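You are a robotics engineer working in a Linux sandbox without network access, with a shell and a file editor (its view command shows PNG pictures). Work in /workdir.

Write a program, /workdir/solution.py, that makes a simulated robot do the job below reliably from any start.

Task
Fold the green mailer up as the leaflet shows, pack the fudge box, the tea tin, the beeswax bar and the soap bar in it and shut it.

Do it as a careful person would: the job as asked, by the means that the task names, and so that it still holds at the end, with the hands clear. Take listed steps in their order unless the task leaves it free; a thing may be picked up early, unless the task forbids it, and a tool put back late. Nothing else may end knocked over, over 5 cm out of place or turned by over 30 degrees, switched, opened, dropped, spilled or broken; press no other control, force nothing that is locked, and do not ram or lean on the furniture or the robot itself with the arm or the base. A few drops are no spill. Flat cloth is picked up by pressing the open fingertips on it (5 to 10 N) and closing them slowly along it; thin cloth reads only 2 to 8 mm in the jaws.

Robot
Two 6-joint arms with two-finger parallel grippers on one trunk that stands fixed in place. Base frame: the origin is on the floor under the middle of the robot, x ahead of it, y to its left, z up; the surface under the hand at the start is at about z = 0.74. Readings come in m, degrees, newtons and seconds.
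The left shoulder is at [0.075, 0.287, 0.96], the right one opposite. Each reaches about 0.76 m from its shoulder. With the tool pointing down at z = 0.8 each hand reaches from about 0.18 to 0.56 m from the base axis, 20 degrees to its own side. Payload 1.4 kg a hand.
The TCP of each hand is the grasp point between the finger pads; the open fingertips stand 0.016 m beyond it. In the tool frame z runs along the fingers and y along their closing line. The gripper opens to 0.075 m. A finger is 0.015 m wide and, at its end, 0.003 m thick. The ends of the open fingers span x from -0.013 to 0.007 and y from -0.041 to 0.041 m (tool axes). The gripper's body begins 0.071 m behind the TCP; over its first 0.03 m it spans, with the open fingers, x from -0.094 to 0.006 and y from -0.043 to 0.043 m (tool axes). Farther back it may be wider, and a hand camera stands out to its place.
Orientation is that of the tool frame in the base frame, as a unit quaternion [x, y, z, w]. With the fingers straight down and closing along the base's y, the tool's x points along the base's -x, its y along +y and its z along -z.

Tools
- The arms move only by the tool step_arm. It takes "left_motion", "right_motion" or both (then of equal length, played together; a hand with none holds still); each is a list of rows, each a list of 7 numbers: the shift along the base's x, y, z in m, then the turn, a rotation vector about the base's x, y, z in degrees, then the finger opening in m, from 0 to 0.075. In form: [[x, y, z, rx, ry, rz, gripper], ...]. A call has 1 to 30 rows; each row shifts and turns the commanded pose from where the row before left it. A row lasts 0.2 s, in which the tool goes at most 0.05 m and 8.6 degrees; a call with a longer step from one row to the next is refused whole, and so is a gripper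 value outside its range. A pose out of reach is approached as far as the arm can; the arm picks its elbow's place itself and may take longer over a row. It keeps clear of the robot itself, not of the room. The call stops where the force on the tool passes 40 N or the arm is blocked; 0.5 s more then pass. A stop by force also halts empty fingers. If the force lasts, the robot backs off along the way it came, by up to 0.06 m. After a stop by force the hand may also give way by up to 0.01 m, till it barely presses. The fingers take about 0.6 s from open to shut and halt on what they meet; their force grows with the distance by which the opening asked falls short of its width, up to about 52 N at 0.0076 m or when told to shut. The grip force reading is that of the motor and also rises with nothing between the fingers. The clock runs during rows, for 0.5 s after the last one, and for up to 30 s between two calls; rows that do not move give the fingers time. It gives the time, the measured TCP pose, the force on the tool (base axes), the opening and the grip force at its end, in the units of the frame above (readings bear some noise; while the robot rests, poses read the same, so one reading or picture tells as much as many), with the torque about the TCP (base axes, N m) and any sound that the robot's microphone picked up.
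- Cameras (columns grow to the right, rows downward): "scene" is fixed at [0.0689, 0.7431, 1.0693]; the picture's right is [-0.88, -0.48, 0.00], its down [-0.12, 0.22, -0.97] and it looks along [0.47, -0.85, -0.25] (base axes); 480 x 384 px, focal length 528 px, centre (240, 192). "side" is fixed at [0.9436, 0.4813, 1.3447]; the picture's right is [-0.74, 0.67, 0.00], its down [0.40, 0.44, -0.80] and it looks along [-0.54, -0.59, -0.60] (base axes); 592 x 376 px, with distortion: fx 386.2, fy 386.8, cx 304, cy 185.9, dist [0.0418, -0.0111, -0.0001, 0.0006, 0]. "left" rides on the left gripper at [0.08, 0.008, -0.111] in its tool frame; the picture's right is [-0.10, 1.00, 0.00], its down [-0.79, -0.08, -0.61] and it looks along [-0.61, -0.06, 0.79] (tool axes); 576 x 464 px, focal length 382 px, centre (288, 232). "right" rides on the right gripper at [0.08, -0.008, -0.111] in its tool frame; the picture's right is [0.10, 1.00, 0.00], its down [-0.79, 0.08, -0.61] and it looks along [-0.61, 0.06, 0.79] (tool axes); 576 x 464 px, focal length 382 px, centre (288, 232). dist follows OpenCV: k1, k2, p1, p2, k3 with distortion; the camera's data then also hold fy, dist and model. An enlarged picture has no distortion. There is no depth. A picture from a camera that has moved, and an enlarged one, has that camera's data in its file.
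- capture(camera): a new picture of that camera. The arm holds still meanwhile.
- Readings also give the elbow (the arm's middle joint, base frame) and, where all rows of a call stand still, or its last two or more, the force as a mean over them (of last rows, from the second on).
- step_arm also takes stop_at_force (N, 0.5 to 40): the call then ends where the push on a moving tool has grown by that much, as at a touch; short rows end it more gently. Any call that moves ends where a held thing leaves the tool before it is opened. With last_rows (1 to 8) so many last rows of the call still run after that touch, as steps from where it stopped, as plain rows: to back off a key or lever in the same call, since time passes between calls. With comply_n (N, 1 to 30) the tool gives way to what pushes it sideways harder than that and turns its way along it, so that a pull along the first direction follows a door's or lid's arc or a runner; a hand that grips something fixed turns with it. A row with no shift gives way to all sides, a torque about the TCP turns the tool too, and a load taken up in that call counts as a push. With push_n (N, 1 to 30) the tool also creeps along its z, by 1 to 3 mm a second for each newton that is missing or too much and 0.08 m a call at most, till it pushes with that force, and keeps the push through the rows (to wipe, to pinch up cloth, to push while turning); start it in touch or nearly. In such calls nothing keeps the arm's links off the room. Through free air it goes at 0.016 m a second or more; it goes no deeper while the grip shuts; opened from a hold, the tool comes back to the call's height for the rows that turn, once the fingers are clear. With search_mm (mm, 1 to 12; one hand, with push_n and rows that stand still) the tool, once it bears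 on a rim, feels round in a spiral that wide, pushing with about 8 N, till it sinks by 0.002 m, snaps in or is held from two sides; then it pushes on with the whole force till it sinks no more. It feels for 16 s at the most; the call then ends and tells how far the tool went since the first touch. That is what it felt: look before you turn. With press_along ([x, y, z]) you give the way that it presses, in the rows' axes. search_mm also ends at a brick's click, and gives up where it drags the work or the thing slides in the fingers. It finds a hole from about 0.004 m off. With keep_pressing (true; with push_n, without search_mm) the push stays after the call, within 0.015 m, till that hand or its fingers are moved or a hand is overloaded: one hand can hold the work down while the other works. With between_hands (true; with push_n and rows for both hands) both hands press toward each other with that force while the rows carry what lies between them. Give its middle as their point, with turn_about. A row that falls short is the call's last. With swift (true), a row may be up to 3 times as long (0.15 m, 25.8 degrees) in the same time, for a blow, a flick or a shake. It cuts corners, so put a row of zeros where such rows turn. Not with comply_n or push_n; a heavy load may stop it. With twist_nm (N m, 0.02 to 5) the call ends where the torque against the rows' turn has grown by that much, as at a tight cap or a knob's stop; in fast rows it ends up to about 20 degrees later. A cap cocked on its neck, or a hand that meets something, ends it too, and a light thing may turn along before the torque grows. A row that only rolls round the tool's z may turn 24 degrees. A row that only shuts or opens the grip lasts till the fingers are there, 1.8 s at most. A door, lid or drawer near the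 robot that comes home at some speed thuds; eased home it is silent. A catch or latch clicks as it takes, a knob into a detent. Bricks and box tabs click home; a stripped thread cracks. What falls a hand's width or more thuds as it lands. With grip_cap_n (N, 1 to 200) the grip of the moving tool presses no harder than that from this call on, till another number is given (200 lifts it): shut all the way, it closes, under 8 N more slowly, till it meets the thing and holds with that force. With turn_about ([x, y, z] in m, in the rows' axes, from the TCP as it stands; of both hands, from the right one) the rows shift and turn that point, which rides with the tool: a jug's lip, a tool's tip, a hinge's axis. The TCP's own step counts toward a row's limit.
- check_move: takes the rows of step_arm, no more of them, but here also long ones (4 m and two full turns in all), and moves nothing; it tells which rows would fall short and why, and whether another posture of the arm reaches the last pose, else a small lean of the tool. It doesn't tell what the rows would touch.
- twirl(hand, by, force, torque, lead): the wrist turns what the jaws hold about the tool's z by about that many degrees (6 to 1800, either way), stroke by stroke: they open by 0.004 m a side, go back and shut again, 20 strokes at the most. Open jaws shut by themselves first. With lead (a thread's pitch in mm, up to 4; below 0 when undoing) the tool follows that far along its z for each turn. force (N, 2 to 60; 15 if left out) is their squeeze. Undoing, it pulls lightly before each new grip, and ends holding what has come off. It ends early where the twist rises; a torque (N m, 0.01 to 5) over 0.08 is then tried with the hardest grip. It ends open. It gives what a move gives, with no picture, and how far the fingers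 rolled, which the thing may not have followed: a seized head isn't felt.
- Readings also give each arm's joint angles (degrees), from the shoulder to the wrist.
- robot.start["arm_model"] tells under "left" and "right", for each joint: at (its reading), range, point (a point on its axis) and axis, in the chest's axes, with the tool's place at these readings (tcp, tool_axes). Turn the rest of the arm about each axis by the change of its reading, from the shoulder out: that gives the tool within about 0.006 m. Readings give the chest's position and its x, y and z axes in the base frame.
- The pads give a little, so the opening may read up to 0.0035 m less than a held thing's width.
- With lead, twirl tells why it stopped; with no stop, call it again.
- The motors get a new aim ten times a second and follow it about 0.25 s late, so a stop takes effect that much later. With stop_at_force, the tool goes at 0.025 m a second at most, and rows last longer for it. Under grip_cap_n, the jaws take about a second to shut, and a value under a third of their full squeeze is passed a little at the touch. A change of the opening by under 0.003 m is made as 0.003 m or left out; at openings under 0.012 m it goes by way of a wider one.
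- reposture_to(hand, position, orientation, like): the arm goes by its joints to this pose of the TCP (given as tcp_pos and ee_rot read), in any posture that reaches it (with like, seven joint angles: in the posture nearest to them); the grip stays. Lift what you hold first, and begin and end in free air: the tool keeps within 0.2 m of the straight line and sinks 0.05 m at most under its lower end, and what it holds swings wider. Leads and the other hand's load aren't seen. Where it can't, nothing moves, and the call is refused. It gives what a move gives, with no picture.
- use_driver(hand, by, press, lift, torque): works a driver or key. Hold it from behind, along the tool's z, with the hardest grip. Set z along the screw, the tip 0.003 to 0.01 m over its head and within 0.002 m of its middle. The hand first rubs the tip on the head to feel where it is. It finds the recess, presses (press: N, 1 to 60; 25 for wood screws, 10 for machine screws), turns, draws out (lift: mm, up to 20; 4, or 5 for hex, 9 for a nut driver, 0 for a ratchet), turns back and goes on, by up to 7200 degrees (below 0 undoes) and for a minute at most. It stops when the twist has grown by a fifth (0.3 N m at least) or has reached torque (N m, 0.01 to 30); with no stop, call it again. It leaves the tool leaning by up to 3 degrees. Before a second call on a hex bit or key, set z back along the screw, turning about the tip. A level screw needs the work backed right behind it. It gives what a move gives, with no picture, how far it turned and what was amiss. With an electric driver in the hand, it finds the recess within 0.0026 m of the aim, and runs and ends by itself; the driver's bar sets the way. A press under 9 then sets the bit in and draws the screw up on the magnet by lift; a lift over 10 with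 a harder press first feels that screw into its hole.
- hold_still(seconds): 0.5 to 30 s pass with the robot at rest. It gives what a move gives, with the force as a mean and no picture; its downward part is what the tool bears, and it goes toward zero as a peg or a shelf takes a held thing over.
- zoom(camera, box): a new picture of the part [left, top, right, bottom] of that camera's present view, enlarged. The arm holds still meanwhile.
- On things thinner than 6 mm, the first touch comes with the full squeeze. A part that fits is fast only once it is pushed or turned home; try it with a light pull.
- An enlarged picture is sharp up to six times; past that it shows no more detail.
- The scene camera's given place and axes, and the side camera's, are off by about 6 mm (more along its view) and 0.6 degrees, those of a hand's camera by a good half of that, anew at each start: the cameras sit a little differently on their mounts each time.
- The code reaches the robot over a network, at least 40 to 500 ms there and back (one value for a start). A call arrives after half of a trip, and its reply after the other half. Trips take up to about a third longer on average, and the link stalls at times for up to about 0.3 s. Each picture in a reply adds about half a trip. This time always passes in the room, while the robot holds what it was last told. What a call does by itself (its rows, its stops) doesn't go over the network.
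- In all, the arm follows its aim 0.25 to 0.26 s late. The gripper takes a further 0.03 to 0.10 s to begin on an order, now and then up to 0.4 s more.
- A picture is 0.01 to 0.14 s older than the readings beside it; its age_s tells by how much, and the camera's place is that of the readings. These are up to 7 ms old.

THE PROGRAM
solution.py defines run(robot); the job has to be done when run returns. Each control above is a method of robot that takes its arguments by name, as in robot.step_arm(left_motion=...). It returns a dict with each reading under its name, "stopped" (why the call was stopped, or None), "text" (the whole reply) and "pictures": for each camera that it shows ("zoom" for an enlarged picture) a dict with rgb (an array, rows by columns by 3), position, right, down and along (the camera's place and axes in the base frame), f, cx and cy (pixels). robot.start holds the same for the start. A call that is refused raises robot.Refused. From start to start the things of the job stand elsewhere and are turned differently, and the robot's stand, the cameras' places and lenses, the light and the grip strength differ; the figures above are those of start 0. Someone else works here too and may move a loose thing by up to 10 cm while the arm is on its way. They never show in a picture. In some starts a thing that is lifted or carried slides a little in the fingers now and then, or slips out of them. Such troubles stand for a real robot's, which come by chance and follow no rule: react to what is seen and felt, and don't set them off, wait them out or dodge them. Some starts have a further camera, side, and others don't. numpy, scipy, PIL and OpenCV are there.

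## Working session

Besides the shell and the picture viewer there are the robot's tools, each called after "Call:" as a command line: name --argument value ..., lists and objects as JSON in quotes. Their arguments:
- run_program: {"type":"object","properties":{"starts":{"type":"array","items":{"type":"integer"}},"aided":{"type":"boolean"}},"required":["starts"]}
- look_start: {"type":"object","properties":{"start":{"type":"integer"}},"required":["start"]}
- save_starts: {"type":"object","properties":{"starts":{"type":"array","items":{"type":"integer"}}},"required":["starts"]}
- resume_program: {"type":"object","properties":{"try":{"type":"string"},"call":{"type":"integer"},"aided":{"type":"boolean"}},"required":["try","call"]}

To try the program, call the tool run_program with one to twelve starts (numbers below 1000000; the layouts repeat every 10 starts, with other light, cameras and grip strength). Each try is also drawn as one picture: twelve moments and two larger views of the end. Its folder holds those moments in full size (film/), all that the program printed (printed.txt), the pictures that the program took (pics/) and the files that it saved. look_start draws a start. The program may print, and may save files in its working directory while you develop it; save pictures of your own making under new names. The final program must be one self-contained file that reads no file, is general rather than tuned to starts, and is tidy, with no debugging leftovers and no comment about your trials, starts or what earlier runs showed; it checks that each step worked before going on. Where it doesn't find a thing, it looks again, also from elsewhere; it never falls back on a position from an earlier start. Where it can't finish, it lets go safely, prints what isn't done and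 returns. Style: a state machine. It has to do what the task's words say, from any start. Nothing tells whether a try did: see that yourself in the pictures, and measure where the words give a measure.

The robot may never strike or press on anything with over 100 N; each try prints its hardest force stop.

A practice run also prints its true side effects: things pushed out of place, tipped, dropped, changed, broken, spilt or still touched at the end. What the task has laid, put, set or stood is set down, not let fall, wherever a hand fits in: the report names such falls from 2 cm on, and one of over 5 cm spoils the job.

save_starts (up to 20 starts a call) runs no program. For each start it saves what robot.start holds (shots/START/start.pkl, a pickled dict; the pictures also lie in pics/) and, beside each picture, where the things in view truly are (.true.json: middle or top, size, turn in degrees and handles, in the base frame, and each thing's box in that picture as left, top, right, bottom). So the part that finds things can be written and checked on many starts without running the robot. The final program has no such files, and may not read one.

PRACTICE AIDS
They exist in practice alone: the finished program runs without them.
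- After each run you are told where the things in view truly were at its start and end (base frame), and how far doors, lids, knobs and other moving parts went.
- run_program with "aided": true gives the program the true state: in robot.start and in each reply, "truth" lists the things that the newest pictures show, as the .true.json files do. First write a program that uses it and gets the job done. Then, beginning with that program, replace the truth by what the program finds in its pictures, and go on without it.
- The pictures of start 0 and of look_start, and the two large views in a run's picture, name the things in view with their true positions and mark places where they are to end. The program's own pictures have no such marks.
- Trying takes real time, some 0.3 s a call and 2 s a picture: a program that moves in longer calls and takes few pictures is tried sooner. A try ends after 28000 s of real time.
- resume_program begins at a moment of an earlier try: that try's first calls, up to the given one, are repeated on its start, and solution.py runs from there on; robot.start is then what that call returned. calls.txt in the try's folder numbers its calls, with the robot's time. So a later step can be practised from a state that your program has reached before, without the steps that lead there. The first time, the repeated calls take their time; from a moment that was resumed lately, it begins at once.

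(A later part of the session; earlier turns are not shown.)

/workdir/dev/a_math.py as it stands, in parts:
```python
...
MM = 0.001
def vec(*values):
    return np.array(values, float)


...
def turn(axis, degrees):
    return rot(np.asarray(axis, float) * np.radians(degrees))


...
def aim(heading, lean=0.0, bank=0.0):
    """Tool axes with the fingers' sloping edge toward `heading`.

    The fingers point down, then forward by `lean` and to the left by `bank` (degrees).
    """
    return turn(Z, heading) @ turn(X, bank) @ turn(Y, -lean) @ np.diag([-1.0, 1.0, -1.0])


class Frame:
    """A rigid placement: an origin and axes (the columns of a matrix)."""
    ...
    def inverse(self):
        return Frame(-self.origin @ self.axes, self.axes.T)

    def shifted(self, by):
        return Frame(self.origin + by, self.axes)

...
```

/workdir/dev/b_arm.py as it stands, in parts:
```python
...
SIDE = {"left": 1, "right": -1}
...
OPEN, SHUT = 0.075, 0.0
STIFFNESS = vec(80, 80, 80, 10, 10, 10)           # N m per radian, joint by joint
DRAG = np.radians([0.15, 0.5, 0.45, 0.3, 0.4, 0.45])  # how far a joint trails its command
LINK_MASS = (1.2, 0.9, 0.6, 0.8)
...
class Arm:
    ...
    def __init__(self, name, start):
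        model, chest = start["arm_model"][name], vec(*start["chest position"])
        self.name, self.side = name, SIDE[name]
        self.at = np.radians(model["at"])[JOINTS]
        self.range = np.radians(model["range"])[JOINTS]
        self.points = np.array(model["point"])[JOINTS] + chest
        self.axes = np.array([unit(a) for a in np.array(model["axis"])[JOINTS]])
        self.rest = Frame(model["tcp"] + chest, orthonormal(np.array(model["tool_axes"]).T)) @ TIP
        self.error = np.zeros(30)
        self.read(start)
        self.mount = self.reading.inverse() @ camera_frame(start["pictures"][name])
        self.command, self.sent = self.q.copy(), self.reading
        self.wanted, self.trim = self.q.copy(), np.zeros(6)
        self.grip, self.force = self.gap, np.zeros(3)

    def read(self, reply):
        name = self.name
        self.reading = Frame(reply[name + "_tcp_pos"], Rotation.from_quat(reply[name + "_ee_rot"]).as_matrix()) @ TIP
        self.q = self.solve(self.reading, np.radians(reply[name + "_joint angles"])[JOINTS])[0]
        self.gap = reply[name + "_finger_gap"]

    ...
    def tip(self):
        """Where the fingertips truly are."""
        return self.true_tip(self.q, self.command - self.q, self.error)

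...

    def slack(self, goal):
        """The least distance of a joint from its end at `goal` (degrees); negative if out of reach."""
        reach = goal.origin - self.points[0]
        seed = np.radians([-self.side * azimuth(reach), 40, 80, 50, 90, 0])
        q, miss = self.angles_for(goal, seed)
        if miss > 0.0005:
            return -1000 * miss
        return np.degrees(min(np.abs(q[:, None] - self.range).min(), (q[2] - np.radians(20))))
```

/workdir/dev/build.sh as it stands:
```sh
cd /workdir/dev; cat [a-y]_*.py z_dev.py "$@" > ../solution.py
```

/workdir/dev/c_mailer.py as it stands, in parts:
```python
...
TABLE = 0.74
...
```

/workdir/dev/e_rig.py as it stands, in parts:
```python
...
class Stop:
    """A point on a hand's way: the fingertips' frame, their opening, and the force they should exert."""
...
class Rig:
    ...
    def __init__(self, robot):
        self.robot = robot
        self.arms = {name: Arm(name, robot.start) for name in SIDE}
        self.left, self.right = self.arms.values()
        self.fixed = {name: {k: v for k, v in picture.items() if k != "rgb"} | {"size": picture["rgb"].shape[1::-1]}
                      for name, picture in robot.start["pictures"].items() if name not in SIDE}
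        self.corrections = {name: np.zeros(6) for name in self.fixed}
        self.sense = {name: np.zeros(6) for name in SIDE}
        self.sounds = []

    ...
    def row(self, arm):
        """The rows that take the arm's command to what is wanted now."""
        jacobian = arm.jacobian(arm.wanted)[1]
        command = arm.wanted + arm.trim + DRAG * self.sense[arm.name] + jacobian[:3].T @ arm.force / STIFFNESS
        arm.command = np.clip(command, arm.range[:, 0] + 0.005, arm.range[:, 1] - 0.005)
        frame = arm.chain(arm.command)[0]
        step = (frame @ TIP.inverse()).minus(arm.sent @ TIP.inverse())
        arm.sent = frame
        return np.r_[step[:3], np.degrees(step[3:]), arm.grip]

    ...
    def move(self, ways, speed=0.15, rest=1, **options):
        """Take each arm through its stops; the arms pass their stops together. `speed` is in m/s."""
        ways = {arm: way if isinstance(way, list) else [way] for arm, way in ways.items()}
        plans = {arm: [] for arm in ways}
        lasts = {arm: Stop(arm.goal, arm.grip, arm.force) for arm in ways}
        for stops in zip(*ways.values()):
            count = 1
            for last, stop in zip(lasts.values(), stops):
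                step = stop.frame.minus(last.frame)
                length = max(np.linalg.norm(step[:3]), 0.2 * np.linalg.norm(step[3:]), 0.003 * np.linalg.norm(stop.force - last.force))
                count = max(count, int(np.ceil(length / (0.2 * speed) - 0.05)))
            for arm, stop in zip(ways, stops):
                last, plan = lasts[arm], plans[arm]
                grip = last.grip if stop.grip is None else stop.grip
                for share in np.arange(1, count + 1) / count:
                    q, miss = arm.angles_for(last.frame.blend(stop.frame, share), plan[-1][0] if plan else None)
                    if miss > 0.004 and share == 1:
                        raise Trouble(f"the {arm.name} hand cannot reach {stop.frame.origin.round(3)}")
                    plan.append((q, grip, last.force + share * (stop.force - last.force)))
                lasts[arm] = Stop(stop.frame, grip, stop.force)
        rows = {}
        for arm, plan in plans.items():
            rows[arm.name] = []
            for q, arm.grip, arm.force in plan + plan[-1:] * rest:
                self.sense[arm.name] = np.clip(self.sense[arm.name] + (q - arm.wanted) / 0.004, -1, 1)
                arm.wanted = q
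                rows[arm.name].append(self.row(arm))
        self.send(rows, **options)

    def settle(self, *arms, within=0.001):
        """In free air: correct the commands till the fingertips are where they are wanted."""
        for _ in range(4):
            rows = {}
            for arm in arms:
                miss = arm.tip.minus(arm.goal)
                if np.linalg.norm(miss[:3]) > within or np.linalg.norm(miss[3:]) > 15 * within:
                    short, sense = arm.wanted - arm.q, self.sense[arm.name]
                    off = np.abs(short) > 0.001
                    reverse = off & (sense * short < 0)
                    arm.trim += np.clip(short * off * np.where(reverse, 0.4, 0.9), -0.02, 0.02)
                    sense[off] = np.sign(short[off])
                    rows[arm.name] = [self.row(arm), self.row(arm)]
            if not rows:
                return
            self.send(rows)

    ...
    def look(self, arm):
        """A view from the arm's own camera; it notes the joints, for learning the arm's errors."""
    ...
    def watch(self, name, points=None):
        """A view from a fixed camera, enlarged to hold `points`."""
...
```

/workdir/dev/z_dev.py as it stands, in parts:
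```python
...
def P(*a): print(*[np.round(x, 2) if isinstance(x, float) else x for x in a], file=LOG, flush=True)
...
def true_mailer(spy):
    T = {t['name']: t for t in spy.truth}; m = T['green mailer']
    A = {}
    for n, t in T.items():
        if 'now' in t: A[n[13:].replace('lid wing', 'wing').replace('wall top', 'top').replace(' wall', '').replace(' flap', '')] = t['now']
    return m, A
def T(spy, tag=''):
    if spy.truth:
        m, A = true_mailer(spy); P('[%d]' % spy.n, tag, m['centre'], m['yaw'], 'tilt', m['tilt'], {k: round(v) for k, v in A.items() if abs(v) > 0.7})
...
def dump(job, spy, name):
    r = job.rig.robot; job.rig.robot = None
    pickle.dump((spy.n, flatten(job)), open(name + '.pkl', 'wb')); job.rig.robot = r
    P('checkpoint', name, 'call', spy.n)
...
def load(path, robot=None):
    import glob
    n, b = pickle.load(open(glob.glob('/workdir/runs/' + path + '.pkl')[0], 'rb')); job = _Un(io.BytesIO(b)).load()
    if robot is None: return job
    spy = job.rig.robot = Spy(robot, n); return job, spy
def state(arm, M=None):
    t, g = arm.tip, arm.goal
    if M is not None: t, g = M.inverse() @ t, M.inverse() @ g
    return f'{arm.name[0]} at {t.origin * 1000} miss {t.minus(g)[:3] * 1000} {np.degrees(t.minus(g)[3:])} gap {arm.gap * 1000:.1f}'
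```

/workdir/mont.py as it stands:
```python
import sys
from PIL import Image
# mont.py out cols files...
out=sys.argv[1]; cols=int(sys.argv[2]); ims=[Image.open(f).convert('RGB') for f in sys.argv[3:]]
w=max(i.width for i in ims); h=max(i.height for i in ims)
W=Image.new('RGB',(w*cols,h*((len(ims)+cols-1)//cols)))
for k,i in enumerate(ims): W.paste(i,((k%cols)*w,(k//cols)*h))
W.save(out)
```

```bash
cd /workdir/dev; python3 - <<'E'
s=open('b_arm.py').read()
s=s.replace("np.radians([0.15, 0.5, 0.45, 0.3, 0.4, 0.45])","np.radians([0.2, 0.8, 0.55, 0.33, 0.38, 0.48])")
s=s.replace("""        self.wanted, self.trim = self.q.copy(), np.zeros(6)
""","""        self.wanted, self.sense = self.q.copy(), np.zeros(6)
        self.trim, self.drag = np.zeros(6), DRAG.copy()
        self.doubt = np.tile(np.diag(np.radians([0.4, 0.2]) ** 2), (6, 1, 1))
""")
s=s.replace('''    def slack(self''','''    def learn(self):
        """In free air: revise each joint's offset and drag from where it has come to rest."""
        short = self.wanted - self.q
        for j, sense in enumerate(self.sense):
            doubt, cause = self.doubt[j] + np.diag(np.radians([0.1, 0.05]) ** 2), vec(1, sense)
            gain = doubt @ cause / (cause @ doubt @ cause + np.radians(0.12) ** 2)
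            self.doubt[j] = doubt - np.outer(gain, cause @ doubt)
            self.trim[j], self.drag[j] = (self.trim[j], self.drag[j]) + gain * np.clip(short[j], -0.015, 0.015)
        self.drag = np.clip(self.drag, 0.3 * DRAG, 2 * DRAG)
        self.sense = np.where(np.abs(short) > 0.001, np.sign(short), self.sense)

    def slack(self''')
open('b_arm.py','w').write(s)
s=open('e_rig.py').read()
s=s.replace("""        self.sense = {name: np.zeros(6) for name in SIDE}
""","").replace("DRAG * self.sense[arm.name]","arm.drag * arm.sense").replace("self.sense[arm.name] = np.clip(self.sense[arm.name] +","arm.sense = np.clip(arm.sense +")
a=s.index("                    short, sense ="); b=s.index("                    rows[arm.name] = [self.row(arm), self.row(arm)]")
s=s[:a]+"                    arm.learn()\n"+s[b:]
open('e_rig.py','w').write(s)
E
cat > x_tmp.py <<'E'
class Job: pass
def park(arm): return Stop(Frame((0.3,arm.side*0.42,0.93),aim(0)),OPEN)
def snap(rig,M,name,cams=('scene','side'),pts=None):
    pts=np.array([(x,y,z) for x in (-.2,.2) for y in (-.13,.15) for z in (0,.13)]) if pts is None else np.array(pts)
    for n in cams:
        v=rig.look(rig.arms[n]) if n in SIDE else rig.watch(n,M@pts)
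        cv2.imwrite(f's_{name}_{n}.png',v.rgb[...,::-1])
def at(M,x,y,z,hd,lean=0,bank=0,grip=None,f=(0,0,0)):
    return Stop(M@Frame((x*MM,y*MM,z*MM),aim(90+hd,lean,bank)),grip,M.axes@vec(*f))
E
cat > e3.py <<'E'
def run(robot):
    job,spy=load('006*/cal',robot); rig=job.rig; M=job.mailer.frame; L,R=rig.left,rig.right
    for a in (L,R):
        a.sense=rig.sense[a.name]; a.drag=DRAG.copy(); a.trim*=0; a.doubt=np.tile(np.diag(np.radians([0.4, 0.2]) ** 2), (6, 1, 1))
    rig.move({L:at(M,0,-20,60,0,grip=0),R:at(M,255,0,60,0,0,35,grip=0)}); P(state(L,M),state(R,M)); rig.settle(L,R)
    rig.move({L:at(M,0,-20,12,0),R:at(M,255,0,12,0,0,35)},0.08); P(state(L,M),state(R,M)); rig.settle(L,R); P(state(L,M),state(R,M))
    for f in (1,3,6,10):
        rig.move({L:at(M,0,-20,3,0,f=(0,0,-f))},0.04,rest=3); P(f,state(L,M),spy.last['left_mean force'],np.degrees(L.command-L.q))
    for f in (1,2):
        rig.move({R:at(M,255,0,0,0,0,35,f=(0,0,-f))},0.04,rest=3); P(f,state(R,M),spy.last['right_mean force'])
    rig.move({R:at(M,238,0,0,0,0,35,f=(-3,0,-1))},0.03,rest=3); P(state(R,M),spy.last['right_mean force']); T(spy)
    snap(rig,M,'0',('side','right'),[(0.15,-.08,0),(.3,.08,.06),(.15,.08,0),(.3,-.08,0)])
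    for x,z in ((238,4),(237,8),(235,15),(228,25),(215,25),(200,25),(180,25),(150,30)):
        rig.move({R:at(M,x,0,z,0,0,35,f=(-3 if z<20 else -1,0,0))},0.03,rest=3); P(x,z,state(R,M),spy.last['right_mean force']); T(spy)
        if x in (235,180): snap(rig,M,str(x),('side','right'),[(0.1,-.08,0),(.3,.08,.1),(.1,.08,0),(.3,-.08,0)])
    dump(job,spy,'a')
E
sh build.sh e3.py
```

```text
(no output)
```

Call:
resume_program --try "006_start4" --call 70 --aided true

```text
start 4: the program ran to its end; ended at 145 s after 30 calls; force stops 0; side effects: gift mailer is still touched; picture: runs/007_start4/film.png
truly, at the start (base frame, m): green mailer middle [0.433, -0.01, 0.741], turned -111.0 degrees; fudge box middle [0.356, 0.246, 0.749], turned -53.0 degrees; green mailer inside top [0.436, -0.011, 0.743], turned -111.0 degrees; tea tin middle [0.486, 0.392, 0.749], turned 112.0 degrees; beeswax bar middle [0.4, -0.333, 0.748], turned -3.0 degrees; soap bar middle [0.68, -0.422, 0.749], turned 9.0 degrees; green mailer left front ear middle [0.392, 0.151, 0.741], turned to -0.0 degrees (shut 90.0, open 0.0); green mailer front wall middle [0.342, 0.026, 0.741], turned to 0.0 degrees (shut 90.0, open 0.0); green mailer left outer wall middle [0.484, 0.121, 0.741], turned to 0.0 degrees (shut 90.0, open 0.0); green mailer left wall top middle [0.496, 0.153, 0.741], turned to 0.0 degrees (shut 90.0, open 0.0); green mailer right front ear middle [0.293, -0.1, 0.741], turned to -0.0 degrees (shut 90.0, open 0.0); green mailer left inner wall middle [0.509, 0.185, 0.741], turned to 0.0 degrees (shut 90.0, open 0.0); green mailer right outer wall middle [0.382, -0.14, 0.741], turned to 0.0 degrees (shut 90.0, open 0.0); green mailer right wall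 top middle [0.369, -0.173, 0.741], turned to 0.0 degrees (shut 90.0, open 0.0); green mailer right inner wall middle [0.357, -0.204, 0.741], turned to 0.0 degrees (shut 90.0, open 0.0); green mailer left back ear middle [0.572, 0.081, 0.741], turned to 0.0 degrees (shut 90.0, open 0.0)
truly, at the end (base frame, m): green mailer middle [0.433, -0.009, 0.741], turned -111.0 degrees; fudge box middle [0.356, 0.246, 0.749], turned -53.0 degrees; green mailer inside top [0.436, -0.011, 0.743], turned -111.0 degrees; tea tin middle [0.486, 0.392, 0.749], turned 112.0 degrees; beeswax bar middle [0.4, -0.333, 0.748], turned -3.0 degrees; soap bar middle [0.68, -0.422, 0.749], turned 9.0 degrees; green mailer right outer wall middle [0.382, -0.14, 0.742], turned to 0.0 degrees (shut 90.0, open 0.0); green mailer right wall top middle [0.369, -0.172, 0.742], turned to 0.0 degrees (shut 90.0, open 0.0); green mailer right inner wall middle [0.357, -0.204, 0.742], turned to 0.0 degrees (shut 90.0, open 0.0); green mailer front wall middle [0.342, 0.026, 0.742], turned to 0.0 degrees (shut 90.0, open 0.0); green mailer right back ear middle [0.474, -0.17, 0.742], turned to 0.0 degrees (shut 90.0, open 0.0); green mailer right front ear middle [0.294, -0.1, 0.742], turned to 0.0 degrees (shut 90.0, open 0.0); green mailer back wall middle [0.524, -0.045, 0.741], turned to -0.0 degrees (shut 90.0, open 0.0); green mailer left outer wall middle [0.484, 0.121, 0.742], turned to 0.0 degrees (shut 90.0, open 0.0); green mailer left front ear middle [0.392, 0.152, 0.742], turned to 0.0 degrees (shut 90.0, open 0.0); green mailer left wall top middle [0.496, 0.154, 0.742], turned to -0.0 degrees (shut 90.0, open 0.0)
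truly, parts that move: green mailer left front ear turns from 90 (shut) to 0 (open) degrees: -0 at the start, -0 to -0 on the way, 0 at the end; green mailer front wall turns from 90 (shut) to 0 (open) degrees: 0 at the start, 0 to 0 on the way, 0 at the end; green mailer left outer wall turns from 90 (shut) to 0 (open) degrees: 0 at the start, 0 to 0 on the way, 0 at the end; green mailer left wall top turns from 90 (shut) to 0 (open) degrees: 0 at the start, 0 to 0 on the way, -0 at the end; green mailer right front ear turns from 90 (shut) to 0 (open) degrees: -0 at the start, -0 to -0 on the way, 0 at the end; green mailer left inner wall turns from 90 (shut) to 0 (open) degrees: 0 at the start, 0 to 0 on the way, 0 at the end; green mailer right outer wall turns from 90 (shut) to 0 (open) degrees: 0 at the start, 0 to 0 on the way, 0 at the end; green mailer right wall top turns from 90 (shut) to 0 (open) degrees: 0 at the start, 0 to 0 on the way, 0 at the end
```

```bash
cd /workdir/runs/007*; cat log.txt; python3 ../../mont.py /tmp/a.png 3 s_0_side.png s_235_side.png s_180_side.png s_0_right.png s_235_right.png s_180_right.png
```

```text
l at [ -0.2 -19.8  60.1] miss [-0.1  0.5  0.1] [-0.  -0.4  0.2] gap 0.0 r at [256.9  -2.7  57.5] miss [ 1.9 -2.6 -2.5] [-0.5 -0.3 -0.2] gap 0.0
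l at [ -0.3 -21.5  12. ] miss [-0.2 -1.2  0. ] [-0.3 -0.3  0.3] gap 0.0 r at [254.8  -1.2  12. ] miss [-0.3 -1.1  0. ] [-0.5 -0.2  0. ] gap 0.0
l at [ -1.8 -20.8  10.7] miss [-1.7 -0.5 -1.3] [-0.1  0.1 -0.1] gap 0.0 r at [255.2   0.7  12.5] miss [0.2 0.8 0.6] [ 0.2  0.1 -0.2] gap 0.0
1 l at [ -0.4 -19.6   2.8] miss [-0.3  0.8 -0.1] [ 0.4 -0.2 -0.1] gap 0.0 [-1.67, 1.63, 2.65] [ 0.2  1.4 -0.2  0.3 -0.1 -0.1]
3 l at [ -0.8 -20.5   2. ] miss [-0.7 -0.1 -1. ] [ 0.3 -0.  -0.2] gap 0.0 [-3.71, 3.65, 4.91] [ 0.2  2.   0.1  0.  -0.1 -0.1]
6 l at [ -1.1 -20.7   1. ] miss [-0.9 -0.3 -2. ] [ 0.1 -0.1 -0.1] gap 0.0 [-3.69, 3.54, 7.16] [ 0.2  2.7  0.8 -0.4  0.2 -0.1]
10 l at [ -0.6 -20.4   0.3] miss [-0.5 -0.  -2.7] [ 0.1 -0.  -0.1] gap 0.0 [5.64, -4.17, 11.92] [ 0.2  3.8  1.6 -0.9  0.6 -0.2]
1 r at [254.5   2.4   1. ] miss [-0.5  2.5  1.1] [ 0.3  0.3 -0.3] gap 0.0 [-1.35, 0.14, 3.93]
2 r at [254.1   2.2   1. ] miss [-0.9  2.3  1. ] [ 0.1  0.2 -0.3] gap 0.0 [0.7, -1.11, 4.35]
r at [238.1   2.6   1. ] miss [0.1 2.7 1. ] [ 0.4  0.5 -0. ] gap 0.0 [-3.47, -5.02, 3.73]
[86]  [0.433, -0.009, 0.741] -111.0 tilt 0 {}
238 4 r at [232.2   2.6   7.1] miss [-5.9  2.7  3.1] [0.3 1.7 0.4] gap 0.0 [-0.14, -1.46, -2.73]
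[89]  [0.433, -0.009, 0.741] -111.0 tilt 0 {}
237 8 r at [229.6   5.4  12.5] miss [-7.4  5.5  4.5] [1.  1.9 0.3] gap 0.0 [-0.56, -0.69, -2.51]
[90]  [0.433, -0.009, 0.741] -111.0 tilt 0 {}
235 15 r at [228.5   5.8  18.6] miss [-6.5  5.8  3.6] [1.  2.  0.4] gap 0.0 [-0.2, -0.76, -2.74]
[91]  [0.433, -0.009, 0.741] -111.0 tilt 0 {}
228 25 r at [223.6   5.1  28.7] miss [-4.4  5.2  3.7] [1.1 1.5 0.2] gap 0.0 [0.76, -1.17, -2.24]
[94]  [0.433, -0.009, 0.741] -111.0 tilt 0 {}
215 25 r at [210.7   2.7  30.4] miss [-4.3  2.8  5.4] [0.7 1.3 0.3] gap 0.0 [-3.26, -0.54, 1.3]
[95]  [0.433, -0.009, 0.741] -111.0 tilt 0 {}
200 25 r at [196.4   0.6  28.5] miss [-3.6  0.7  3.6] [-0.   1.3  0. ] gap 0.0 [-3.27, -0.68, 1.41]
[96]  [0.433, -0.009, 0.741] -111.0 tilt 0 {}
180 25 r at [175.5   2.6  29.2] miss [-4.6  2.7  4.2] [0.7 1.5 0.5] gap 0.0 [-2.13, -0.86, 1.53]
[97]  [0.433, -0.009, 0.741] -111.0 tilt 0 {}
150 30 r at [146.4   2.2  33. ] miss [-3.7  2.3  3.1] [0.3 1.2 0.4] gap 0.0 [-2.56, -0.96, 1.81]
[100]  [0.433, -0.009, 0.741] -111.0 tilt 0 {}
checkpoint a call 100
```

View /tmp/a.png

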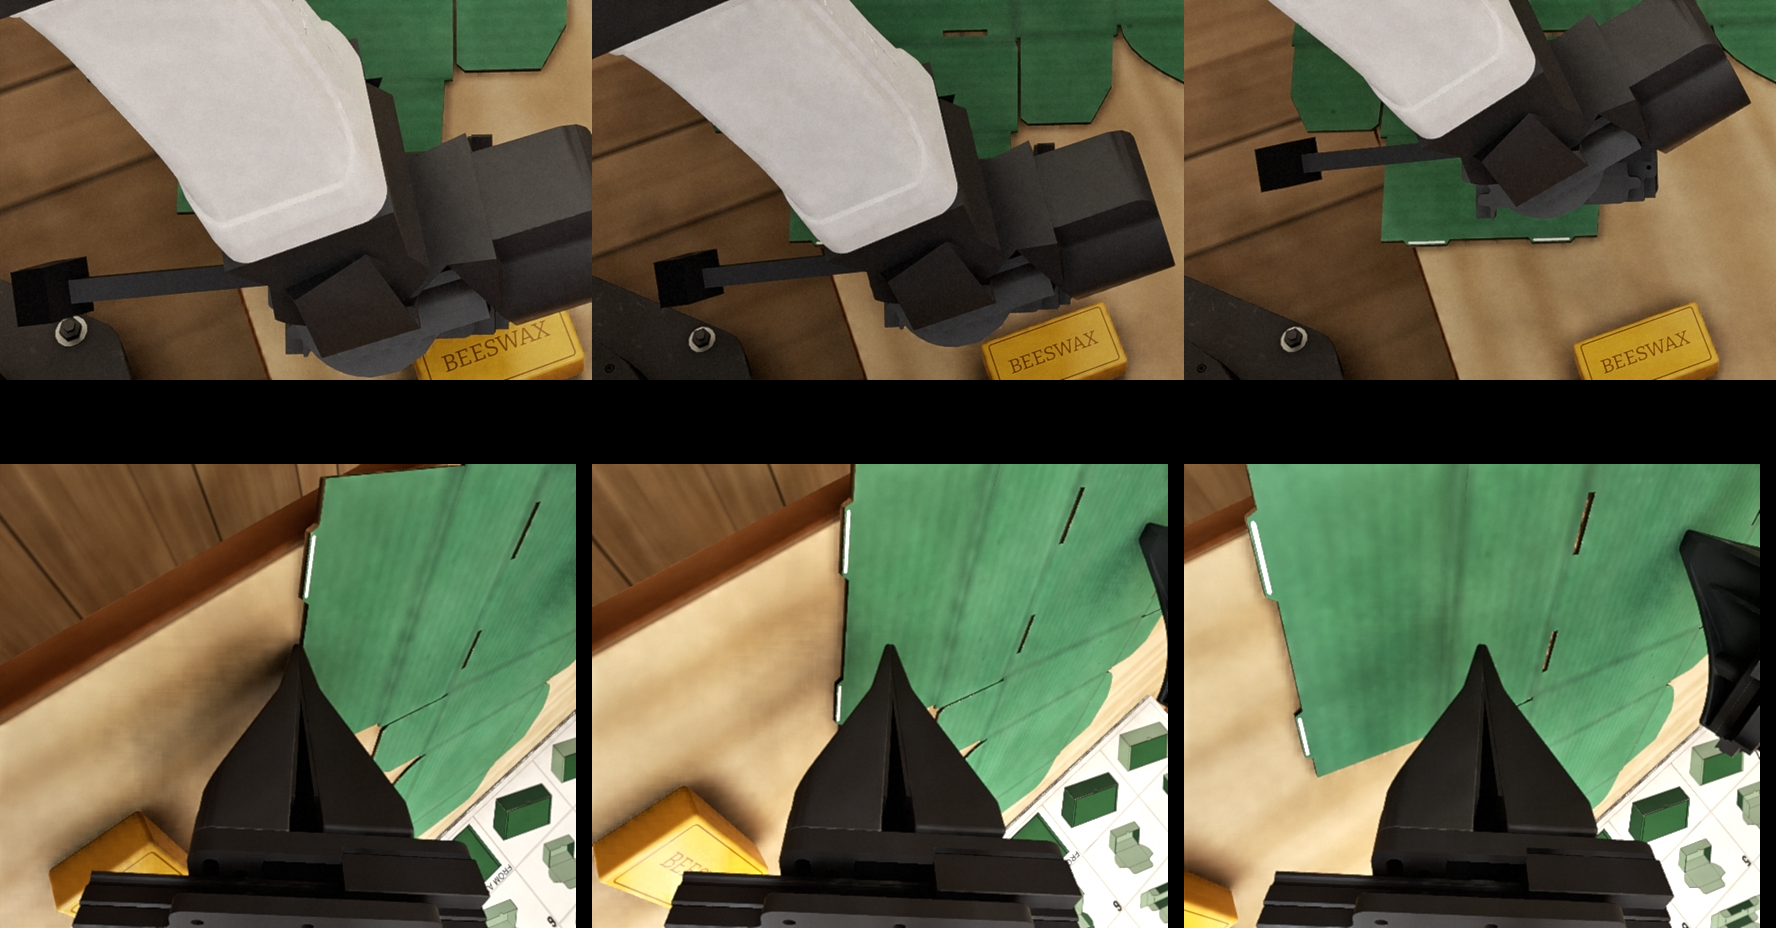

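```bash
cd /workdir/dev; cat >> x_tmp.py <<'E'
def one(stop,side,gap):
    """Use the finger on tool-y side `side` as the reference point."""
    return Stop(stop.frame@Frame((0,-side*gap/2,0)),gap,stop.force)
def fin(arm,M,side,gap): return ((M.inverse()@arm.tip)@vec(0,side*gap/2,0))*1000
E
cat > e3.py <<'E'
def run(robot):
    job,spy=load('006*/cal',robot); rig=job.rig; M=job.mailer.frame; L,R=rig.left,rig.right
    for a in (L,R):
        a.sense=rig.sense[a.name]; a.drag=DRAG.copy(); a.trim*=0; a.doubt=np.tile(np.diag(np.radians([0.4, 0.2]) ** 2), (6, 1, 1))
    rig.move({L:at(M,0,-20,60,0,grip=0),R:at(M,255,0,60,0,0,35,grip=0)}); rig.settle(L,R)
    rig.move({L:[at(M,0,-20,12,0),at(M,0,-20,3,0,f=(0,0,-10))]},0.05)
    for bank,push in ((50,4),(35,4),(15,4),(50,7)):
        P('--- bank',bank,'push',push)
        def S(x,z,f=(0,0,0)): return one(at(M,x,0,z,0,0,bank,f=f),-1,0.06)
        def go(*st,v=0.03):
            rig.move({R:list(st)},v,rest=2); T(spy,f"{fin(R,M,-1,.06)} {spy.last['right_ft_force']}")
        go(S(255,40),S(250,12),v=0.1); rig.settle(R)
        go(S(250,1),S(248,1,(0,0,-2)),S(238,1,(-push,0,-2)))
        go(S(238,1,(-push-2,0,-1)))
        snap(rig,M,f'{bank}_{push}',('right',))
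        go(S(238,3,(-push,0,0)))
        go(S(237,8,(-push,0,0)))
        go(S(234,20,(-push,0,0)))
        go(S(215,20,(-1,0,0)))
        go(S(200,20,(-1,0,0)))
        if max(true_mailer(spy)[1].values())>10: break
        go(S(255,40),v=0.1)
    snap(rig,M,'end',('right',))
    dump(job,spy,'a')
E
sh build.sh e3.py
```

```text
(no output)
```

Call:
resume_program --try "006_start4" --call 70 --aided true

```text
start 4: the program ran to its end; ended at 183 s after 50 calls; force stops 0; side effects: gift mailer is still touched; picture: runs/008_start4/film.png
truly, at the start (base frame, m): green mailer middle [0.433, -0.01, 0.741], turned -111.0 degrees; fudge box middle [0.356, 0.246, 0.749], turned -53.0 degrees; green mailer inside top [0.436, -0.011, 0.743], turned -111.0 degrees; tea tin middle [0.486, 0.392, 0.749], turned 112.0 degrees; beeswax bar middle [0.4, -0.333, 0.748], turned -3.0 degrees; soap bar middle [0.68, -0.422, 0.749], turned 9.0 degrees; green mailer left front ear middle [0.392, 0.151, 0.741], turned to -0.0 degrees (shut 90.0, open 0.0); green mailer front wall middle [0.342, 0.026, 0.741], turned to 0.0 degrees (shut 90.0, open 0.0); green mailer left outer wall middle [0.484, 0.121, 0.741], turned to 0.0 degrees (shut 90.0, open 0.0); green mailer left wall top middle [0.496, 0.153, 0.741], turned to 0.0 degrees (shut 90.0, open 0.0); green mailer right front ear middle [0.293, -0.1, 0.741], turned to -0.0 degrees (shut 90.0, open 0.0); green mailer left inner wall middle [0.509, 0.185, 0.741], turned to 0.0 degrees (shut 90.0, open 0.0); green mailer right outer wall middle [0.382, -0.14, 0.741], turned to 0.0 degrees (shut 90.0, open 0.0); green mailer right wall top middle [0.369, -0.173, 0.741], turned to 0.0 degrees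 (shut 90.0, open 0.0); green mailer right inner wall middle [0.357, -0.204, 0.741], turned to 0.0 degrees (shut 90.0, open 0.0); green mailer left back ear middle [0.572, 0.081, 0.741], turned to 0.0 degrees (shut 90.0, open 0.0)
truly, at the end (base frame, m): green mailer middle [0.436, -0.001, 0.741], turned -112.0 degrees; fudge box middle [0.356, 0.246, 0.749], turned -53.0 degrees; green mailer inside top [0.44, -0.002, 0.743], turned -112.0 degrees; tea tin middle [0.486, 0.392, 0.749], turned 112.0 degrees; beeswax bar middle [0.4, -0.333, 0.748], turned -3.0 degrees; soap bar middle [0.68, -0.422, 0.749], turned 9.0 degrees; green mailer front wall middle [0.345, 0.036, 0.742], turned to 0.0 degrees (shut 90.0, open 0.0); green mailer right inner wall middle [0.358, -0.195, 0.742], turned to 0.3 degrees (shut 90.0, open 0.0); green mailer right wall top middle [0.37, -0.163, 0.742], turned to 0.1 degrees (shut 90.0, open 0.0); green mailer back wall middle [0.527, -0.038, 0.741], turned to -0.0 degrees (shut 90.0, open 0.0); green mailer right outer wall middle [0.383, -0.131, 0.741], turned to -0.0 degrees (shut 90.0, open 0.0); green mailer left outer wall middle [0.488, 0.129, 0.741], turned to 0.0 degrees (shut 90.0, open 0.0); green mailer right front ear middle [0.296, -0.09, 0.742], turned to 0.0 degrees (shut 90.0, open 0.0); green mailer left front ear middle [0.397, 0.16, 0.742], turned to 0.0 degrees (shut 90.0, open 0.0); green mailer right back ear middle [0.475, -0.162, 0.742], turned to 0.0 degrees (shut 90.0, open 0.0); green mailer left wall top middle [0.501, 0.161, 0.741], turned to -0.0 degrees (shut 90.0, open 0.0)
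truly, parts that move: green mailer left front ear turns from 90 (shut) to 0 (open) degrees: -0 at the start, -0 to -0 on the way, 0 at the end; green mailer front wall turns from 90 (shut) to 0 (open) degrees: 0 at the start, 0 to 0 on the way, 0 at the end; green mailer left outer wall turns from 90 (shut) to 0 (open) degrees: 0 at the start, 0 to 0 on the way, 0 at the end; green mailer left wall top turns from 90 (shut) to 0 (open) degrees: 0 at the start, 0 to 0 on the way, -0 at the end; green mailer right front ear turns from 90 (shut) to 0 (open) degrees: -0 at the start, -0 to -0 on the way, 0 at the end; green mailer left inner wall turns from 90 (shut) to 0 (open) degrees: 0 at the start, 0 to 0 on the way, 0 at the end; green mailer right outer wall turns from 90 (shut) to 0 (open) degrees: 0 at the start, 0 to 5.1 on the way, -0 at the end; green mailer right wall top turns from 90 (shut) to 0 (open) degrees: 0 at the start, 0 to 4.7 on the way, 0.1 at the end
```

```bash
cd /workdir/runs/008*; cat log.txt; python3 ../../mont.py /tmp/a.png 3 s_*.png
```

```text
--- bank 50 push 4
[74] [249.7  -0.8  11.7] [0.0, -1.2, 1.9] [0.433, -0.01, 0.741] -111.0 tilt 0 {}
[75] [237.1  -0.6   2.2] [-0.7, -4.2, 3.4] [0.433, -0.01, 0.741] -111.0 tilt 0 {}
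[76] [236.3  -0.7   2.9] [-1.2, -6.7, 3.0] [0.433, -0.009, 0.741] -111.0 tilt 0 {}
[78] [236.4  -4.1   3. ] [-1.2, -3.9, -2.6] [0.433, -0.009, 0.741] -111.0 tilt 0 {}
[79] [232.3  -2.8  10.3] [0.6, -0.6, -3.5] [0.433, -0.009, 0.741] -111.0 tilt 0 {}
[80] [227.4  -1.7  22.4] [-0.5, -1.0, -2.8] [0.433, -0.009, 0.741] -111.0 tilt 0 {}
[81] [211.1  -0.6  23.3] [2.3, -1.2, 0.0] [0.433, -0.009, 0.741] -111.0 tilt 0 {}
[82] [196.2  -1.8  22.6] [-0.8, -0.6, 1.5] [0.433, -0.009, 0.741] -111.0 tilt 0 {}
[83] [254.1   2.1  41.4] [0.0, 0.6, -2.1] [0.433, -0.009, 0.741] -111.0 tilt 0 {}
--- bank 35 push 4
[84] [248.8   0.1  13.3] [0.2, -0.8, 1.6] [0.433, -0.009, 0.741] -111.0 tilt 0 {}
[86] [235.3   2.    2.8] [-3.3, -3.4, 4.9] [0.433, -0.009, 0.741] -111.0 tilt 0 {}
[87] [234.8   2.    3. ] [-4.5, -4.5, 4.2] [0.433, -0.009, 0.741] -111.0 tilt 0 {}
[89] [235.1   1.4   3.4] [-0.8, -3.2, -2.0] [0.433, -0.009, 0.741] -111.0 tilt 0 {}
[90] [225.7   9.9  14.3] [3.1, -1.0, -1.6] [0.433, -0.009, 0.741] -111.0 tilt 0 {}
[91] [222.5   8.5  25.3] [0.6, -1.2, -2.8] [0.433, -0.009, 0.741] -111.0 tilt 0 {}
[92] [210.2   3.1  22. ] [-2.9, -0.2, 0.9] [0.433, -0.009, 0.741] -111.0 tilt 0 {}
[93] [195.7   2.8  21.9] [-3.6, -0.4, -0.1] [0.433, -0.009, 0.741] -111.0 tilt 0 {}
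[94] [255.1   0.4  40. ] [3.3, -0.3, -0.2] [0.433, -0.009, 0.741] -111.0 tilt 0 {}
--- bank 15 push 4
[95] [249.7   1.3  12.1] [-0.1, -0.4, 1.4] [0.433, -0.009, 0.741] -111.0 tilt 0 {}
[97] [234.7   2.1   0.9] [-4.9, -5.6, 2.8] [0.433, -0.008, 0.741] -111.0 tilt 0 {}
[98] [233.9   2.1   1.1] [-5.2, -6.7, 0.5] [0.433, -0.008, 0.741] -111.0 tilt 0 {}
[100] [234.8   1.8   1.8] [0.0, -4.7, -1.5] [0.433, -0.008, 0.741] -111.0 tilt 0 {'right outer': 1}
[101] [234.5   1.6   8.1] [-1.4, -4.2, -2.7] [0.433, -0.008, 0.741] -111.0 tilt 0 {'right inner': 1, 'right top': 1, 'right outer': 3}
[102] [232.8   1.5  19.9] [-1.2, -3.5, -2.0] [0.433, -0.008, 0.741] -111.0 tilt 0 {'right inner': 4, 'right top': 4, 'right outer': 5}
[103] [232.6   1.5  17.9] [-4.5, -5.9, 1.6] [0.433, -0.008, 0.741] -111.0 tilt 0 {'right inner': 4, 'right top': 5, 'right outer': 4}
[104] [224.7  -1.1  15.9] [-4.1, -5.3, 0.8] [0.436, -0.001, 0.741] -112.0 tilt 0 {'right inner': 4, 'right top': 4, 'right outer': 3}
[105] [254.6   1.2  40.6] [2.4, 0.6, -1.5] [0.436, -0.001, 0.741] -112.0 tilt 0 {}
--- bank 50 push 7
[106] [250.9   0.   11.3] [-0.8, -2.0, 1.5] [0.436, -0.001, 0.741] -112.0 tilt 0 {}
[111] [228.5   0.3   4.4] [0.9, -0.9, 3.9] [0.436, -0.001, 0.741] -112.0 tilt 0 {}
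[112] [226.8  -1.1   5.6] [-0.1, -1.4, 0.8] [0.436, -0.001, 0.741] -112.0 tilt 0 {}
[114] [225.5  -0.8   8.9] [0.5, -0.7, -2.2] [0.436, -0.001, 0.741] -112.0 tilt 0 {}
[115] [224.    0.6  15. ] [0.4, -0.4, -3.5] [0.436, -0.001, 0.741] -112.0 tilt 0 {}
[116] [221.    1.1  27.7] [1.4, -0.7, -3.6] [0.436, -0.001, 0.741] -112.0 tilt 0 {}
[117] [212.    0.9  23.1] [1.0, -1.0, 0.3] [0.436, -0.001, 0.741] -112.0 tilt 0 {}
[118] [197.5   0.6  22.5] [0.5, -0.9, 1.3] [0.436, -0.001, 0.741] -112.0 tilt 0 {}
[119] [254.8   1.8  41.3] [-0.7, 0.2, -0.2] [0.436, -0.001, 0.741] -112.0 tilt 0 {}
checkpoint a call 120
```

```bash
cd /workdir/dev; cat > e3.py <<'E'
def run(robot):
    job,spy=load('006*/cal',robot); rig=job.rig; M=job.mailer.frame; L,R=rig.left,rig.right
    for a in (L,R):
        a.sense=rig.sense[a.name]; a.drag=DRAG.copy(); a.trim*=0; a.doubt=np.tile(np.diag(np.radians([0.4, 0.2]) ** 2), (6, 1, 1))
    rig.move({L:at(M,-60,-20,60,0,0,-20,grip=0),R:at(M,255,0,60,0,0,15,grip=0)}); rig.settle(L,R)
    rig.move({L:[at(M,-60,-20,12,0,0,-20),at(M,-60,-20,3,0,0,-20,f=(0,0,-14))]},0.05)
    def S(x,z,bank=12,f=(0,0,0),g=0.06): return one(at(M,x,0,z,0,0,bank,f=f),-1,g)
    def go(*st,v=0.03,rest=2):
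        rig.move({R:list(st)},v,rest=rest); T(spy,f"{fin(R,M,-1,R.gap)} {spy.last['right_ft_force']}")
    go(S(255,40),S(250,12),v=0.1); rig.settle(R)
    go(S(250,1),S(248,0,f=(0,0,-2)),S(238,0,f=(-4,0,-2)))
    go(S(238,3,f=(-4,0,0)),S(234,20,f=(-3,0,0)))
    go(S(226,40,20,f=(-3,0,0)))
    go(S(214,55,35,f=(-2,0,0)))
    go(S(205,50,50,f=(-1,0,0)))
    snap(rig,M,'a',('right','scene'))
    go(S(185,40,50))
    go(S(160,35,40,g=0.075))
    snap(rig,M,'b',('right','scene'))
    dump(job,spy,'a')
E
sh build.sh e3.py
```

```text
(no output)
```

Call:
resume_program --try "006_start4" --call 70 --aided true

```text
start 4: the program ran to its end; ended at 134 s after 19 calls; force stops 0; side effects: gift mailer is still touched; picture: runs/009_start4/film.png
truly, at the start (base frame, m): green mailer middle [0.433, -0.01, 0.741], turned -111.0 degrees; fudge box middle [0.356, 0.246, 0.749], turned -53.0 degrees; green mailer inside top [0.436, -0.011, 0.743], turned -111.0 degrees; tea tin middle [0.486, 0.392, 0.749], turned 112.0 degrees; beeswax bar middle [0.4, -0.333, 0.748], turned -3.0 degrees; soap bar middle [0.68, -0.422, 0.749], turned 9.0 degrees; green mailer left front ear middle [0.392, 0.151, 0.741], turned to -0.0 degrees (shut 90.0, open 0.0); green mailer front wall middle [0.342, 0.026, 0.741], turned to 0.0 degrees (shut 90.0, open 0.0); green mailer left outer wall middle [0.484, 0.121, 0.741], turned to 0.0 degrees (shut 90.0, open 0.0); green mailer left wall top middle [0.496, 0.153, 0.741], turned to 0.0 degrees (shut 90.0, open 0.0); green mailer right front ear middle [0.293, -0.1, 0.741], turned to -0.0 degrees (shut 90.0, open 0.0); green mailer left inner wall middle [0.509, 0.185, 0.741], turned to 0.0 degrees (shut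 90.0, open 0.0); green mailer right outer wall middle [0.382, -0.14, 0.741], turned to 0.0 degrees (shut 90.0, open 0.0); green mailer right wall top middle [0.369, -0.173, 0.741], turned to 0.0 degrees (shut 90.0, open 0.0); green mailer right inner wall middle [0.357, -0.204, 0.741], turned to 0.0 degrees (shut 90.0, open 0.0); green mailer left back ear middle [0.572, 0.081, 0.741], turned to 0.0 degrees (shut 90.0, open 0.0)
truly, at the end (base frame, m): green mailer middle [0.441, 0.01, 0.741], turned -111.0 degrees; fudge box middle [0.356, 0.246, 0.749], turned -53.0 degrees; green mailer inside top [0.445, 0.009, 0.743], turned -111.0 degrees; tea tin middle [0.486, 0.392, 0.749], turned 112.0 degrees; beeswax bar middle [0.4, -0.333, 0.748], turned -3.0 degrees; soap bar middle [0.68, -0.422, 0.749], turned 9.0 degrees; green mailer right wall top middle [0.378, -0.153, 0.742], turned to 9.3 degrees (shut 90.0, open 0.0); green mailer right outer wall middle [0.39, -0.12, 0.741], turned to -0.0 degrees (shut 90.0, open 0.0); green mailer right inner wall middle [0.365, -0.184, 0.749], turned to 3.4 degrees (shut 90.0, open 0.0); green mailer left outer wall middle [0.492, 0.141, 0.742], turned to 0.0 degrees (shut 90.0, open 0.0); green mailer front wall middle [0.35, 0.046, 0.742], turned to 0.0 degrees (shut 90.0, open 0.0); green mailer left front ear middle [0.4, 0.171, 0.742], turned to 0.0 degrees (shut 90.0, open 0.0); green mailer left wall top middle [0.504, 0.173, 0.742], turned to 0.0 degrees (shut 90.0, open 0.0); green mailer right front ear middle [0.302, -0.08, 0.742], turned to 0.0 degrees (shut 90.0, open 0.0); green mailer right back ear middle [0.482, -0.151, 0.742], turned to 0.0 degrees (shut 90.0, open 0.0); green mailer back wall middle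 [0.532, -0.025, 0.742], turned to 0.0 degrees (shut 90.0, open 0.0)
truly, parts that move: green mailer left front ear turns from 90 (shut) to 0 (open) degrees: -0 at the start, -0 to -0 on the way, 0 at the end; green mailer front wall turns from 90 (shut) to 0 (open) degrees: 0 at the start, 0 to 0 on the way, 0 at the end; green mailer left outer wall turns from 90 (shut) to 0 (open) degrees: 0 at the start, 0 to 0 on the way, 0 at the end; green mailer left wall top turns from 90 (shut) to 0 (open) degrees: 0 at the start, 0 to 0 on the way, 0 at the end; green mailer right front ear turns from 90 (shut) to 0 (open) degrees: -0 at the start, -0 to -0 on the way, 0 at the end; green mailer left inner wall turns from 90 (shut) to 0 (open) degrees: 0 at the start, 0 to 0 on the way, -0 at the end; green mailer right outer wall turns from 90 (shut) to 0 (open) degrees: 0 at the start, 0 to 11.3 on the way, -0 at the end; green mailer right wall top turns from 90 (shut) to 0 (open) degrees: 0 at the start, 0 to 25 on the way, 9.3 at the end
```

```bash
cd /workdir/runs/009*; cat log.txt; python3 ../../mont.py /tmp/a.png 2 s_*.png
```

```text
[77] [249.3   0.3  13.2] [-0.1, 0.4, 1.5] [0.433, -0.01, 0.741] -111.0 tilt 0 {}
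[79] [236.    2.1   0.6] [-2.9, -5.4, 2.3] [0.433, -0.009, 0.741] -111.0 tilt 0 {}
[80] [234.9   1.4  19.4] [-0.1, -4.1, -2.8] [0.433, -0.009, 0.741] -111.0 tilt 0 {'right inner': 3, 'right top': 4, 'right outer': 5}
[81] [229.4   1.3  39.5] [0.7, -2.5, 0.4] [0.433, -0.009, 0.741] -111.0 tilt 0 {'right inner': 8, 'right top': 9, 'right outer': 10}
[82] [223.4   0.8  51.4] [2.3, -2.5, 0.1] [0.433, -0.009, 0.741] -111.0 tilt 0 {'right inner': 12, 'right top': 13, 'right outer': 11}
[83] [220.6   1.2  44.4] [-3.3, -7.2, 7.2] [0.433, -0.009, 0.741] -111.0 tilt 0 {'right inner': 16, 'right top': 25}
[86] [209.    1.8  27.9] [-3.2, -10.2, 5.1] [0.441, 0.01, 0.741] -111.0 tilt 0 {'right inner': 9, 'right top': 15}
[87] [158.7  -0.5  37.9] [-3.0, -1.4, 1.1] [0.441, 0.01, 0.741] -111.0 tilt 0 {'right top': 9, 'right inner': 3}
checkpoint a call 89
```

View /tmp/a.png

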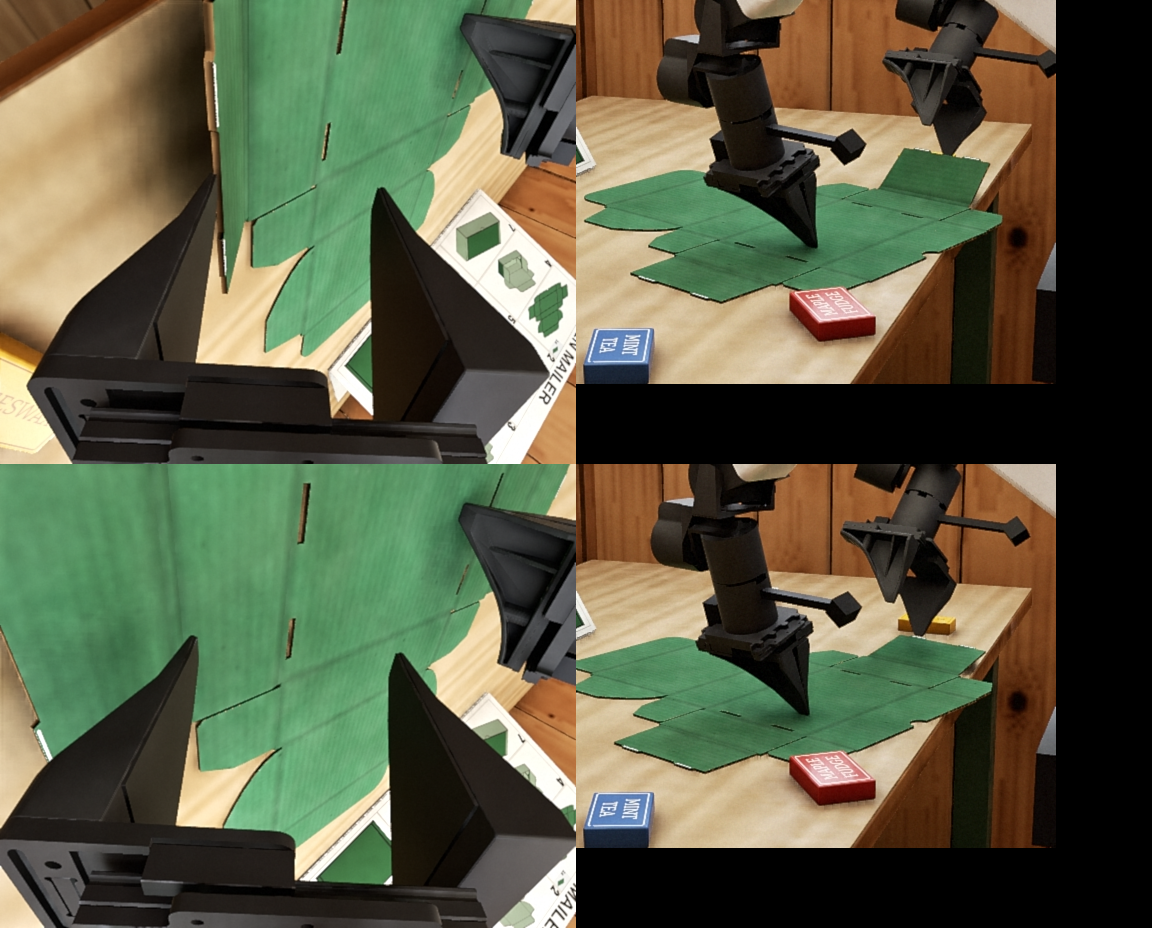

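```bash
cd /workdir/dev; cat >> x_tmp.py <<'E'
def truthM(spy,off=(-0.0047,0.0034,-0.2)):
    m,A=true_mailer(spy); return Frame((m['centre'][0]+off[0],m['centre'][1]+off[1],TABLE),turn(Z,m['yaw']+off[2]))
E
cat > e3.py <<'E'
def run(robot):
    job,spy=load('009*/a',robot); rig=job.rig; L,R=rig.left,rig.right
    rig.move({L:Stop(L.tip.shifted(0.02*Z))},0.05); M=truthM(spy)
    rig.move({L:[at(M,-70,-20,12,0,0,-20),at(M,-70,-20,3,0,0,-20,f=(0,0,-10))]},0.05)
    def S(x,z,bank=12,f=(0,0,0),g=0.0): return one(at(M,x,0,z,0,0,bank,f=f),-1,g)
    def go(*st,v=0.05,rest=2):
        rig.move({R:list(st)},v,rest=rest); T(spy,f"{fin(R,M,-1,R.gap)} {spy.last['right_ft_force']}")
    go(S(200,50,50),S(255,40,55),S(255,8,55),v=0.1); rig.settle(R)
    go(S(250,3,55),S(215,3,55))
    go(S(205,25,55))
    go(S(175,25,55))
    go(S(150,25,50))
    go(S(140,25,45))
    snap(rig,M,'a',('scene',))
    go(S(190,20,45))
    go(S(140,25,45),S(120,35,40))
    snap(rig,M,'b',('scene',))
    go(S(170,20,45))
    go(S(120,35,40),S(105,40,40))
    snap(rig,M,'c',('scene',))
    go(S(160,25,45))
    go(S(160,25,45),rest=20)
    snap(rig,M,'d',('scene',))
    dump(job,spy,'a')
E
sh build.sh e3.py
```

```text
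(no output)
```

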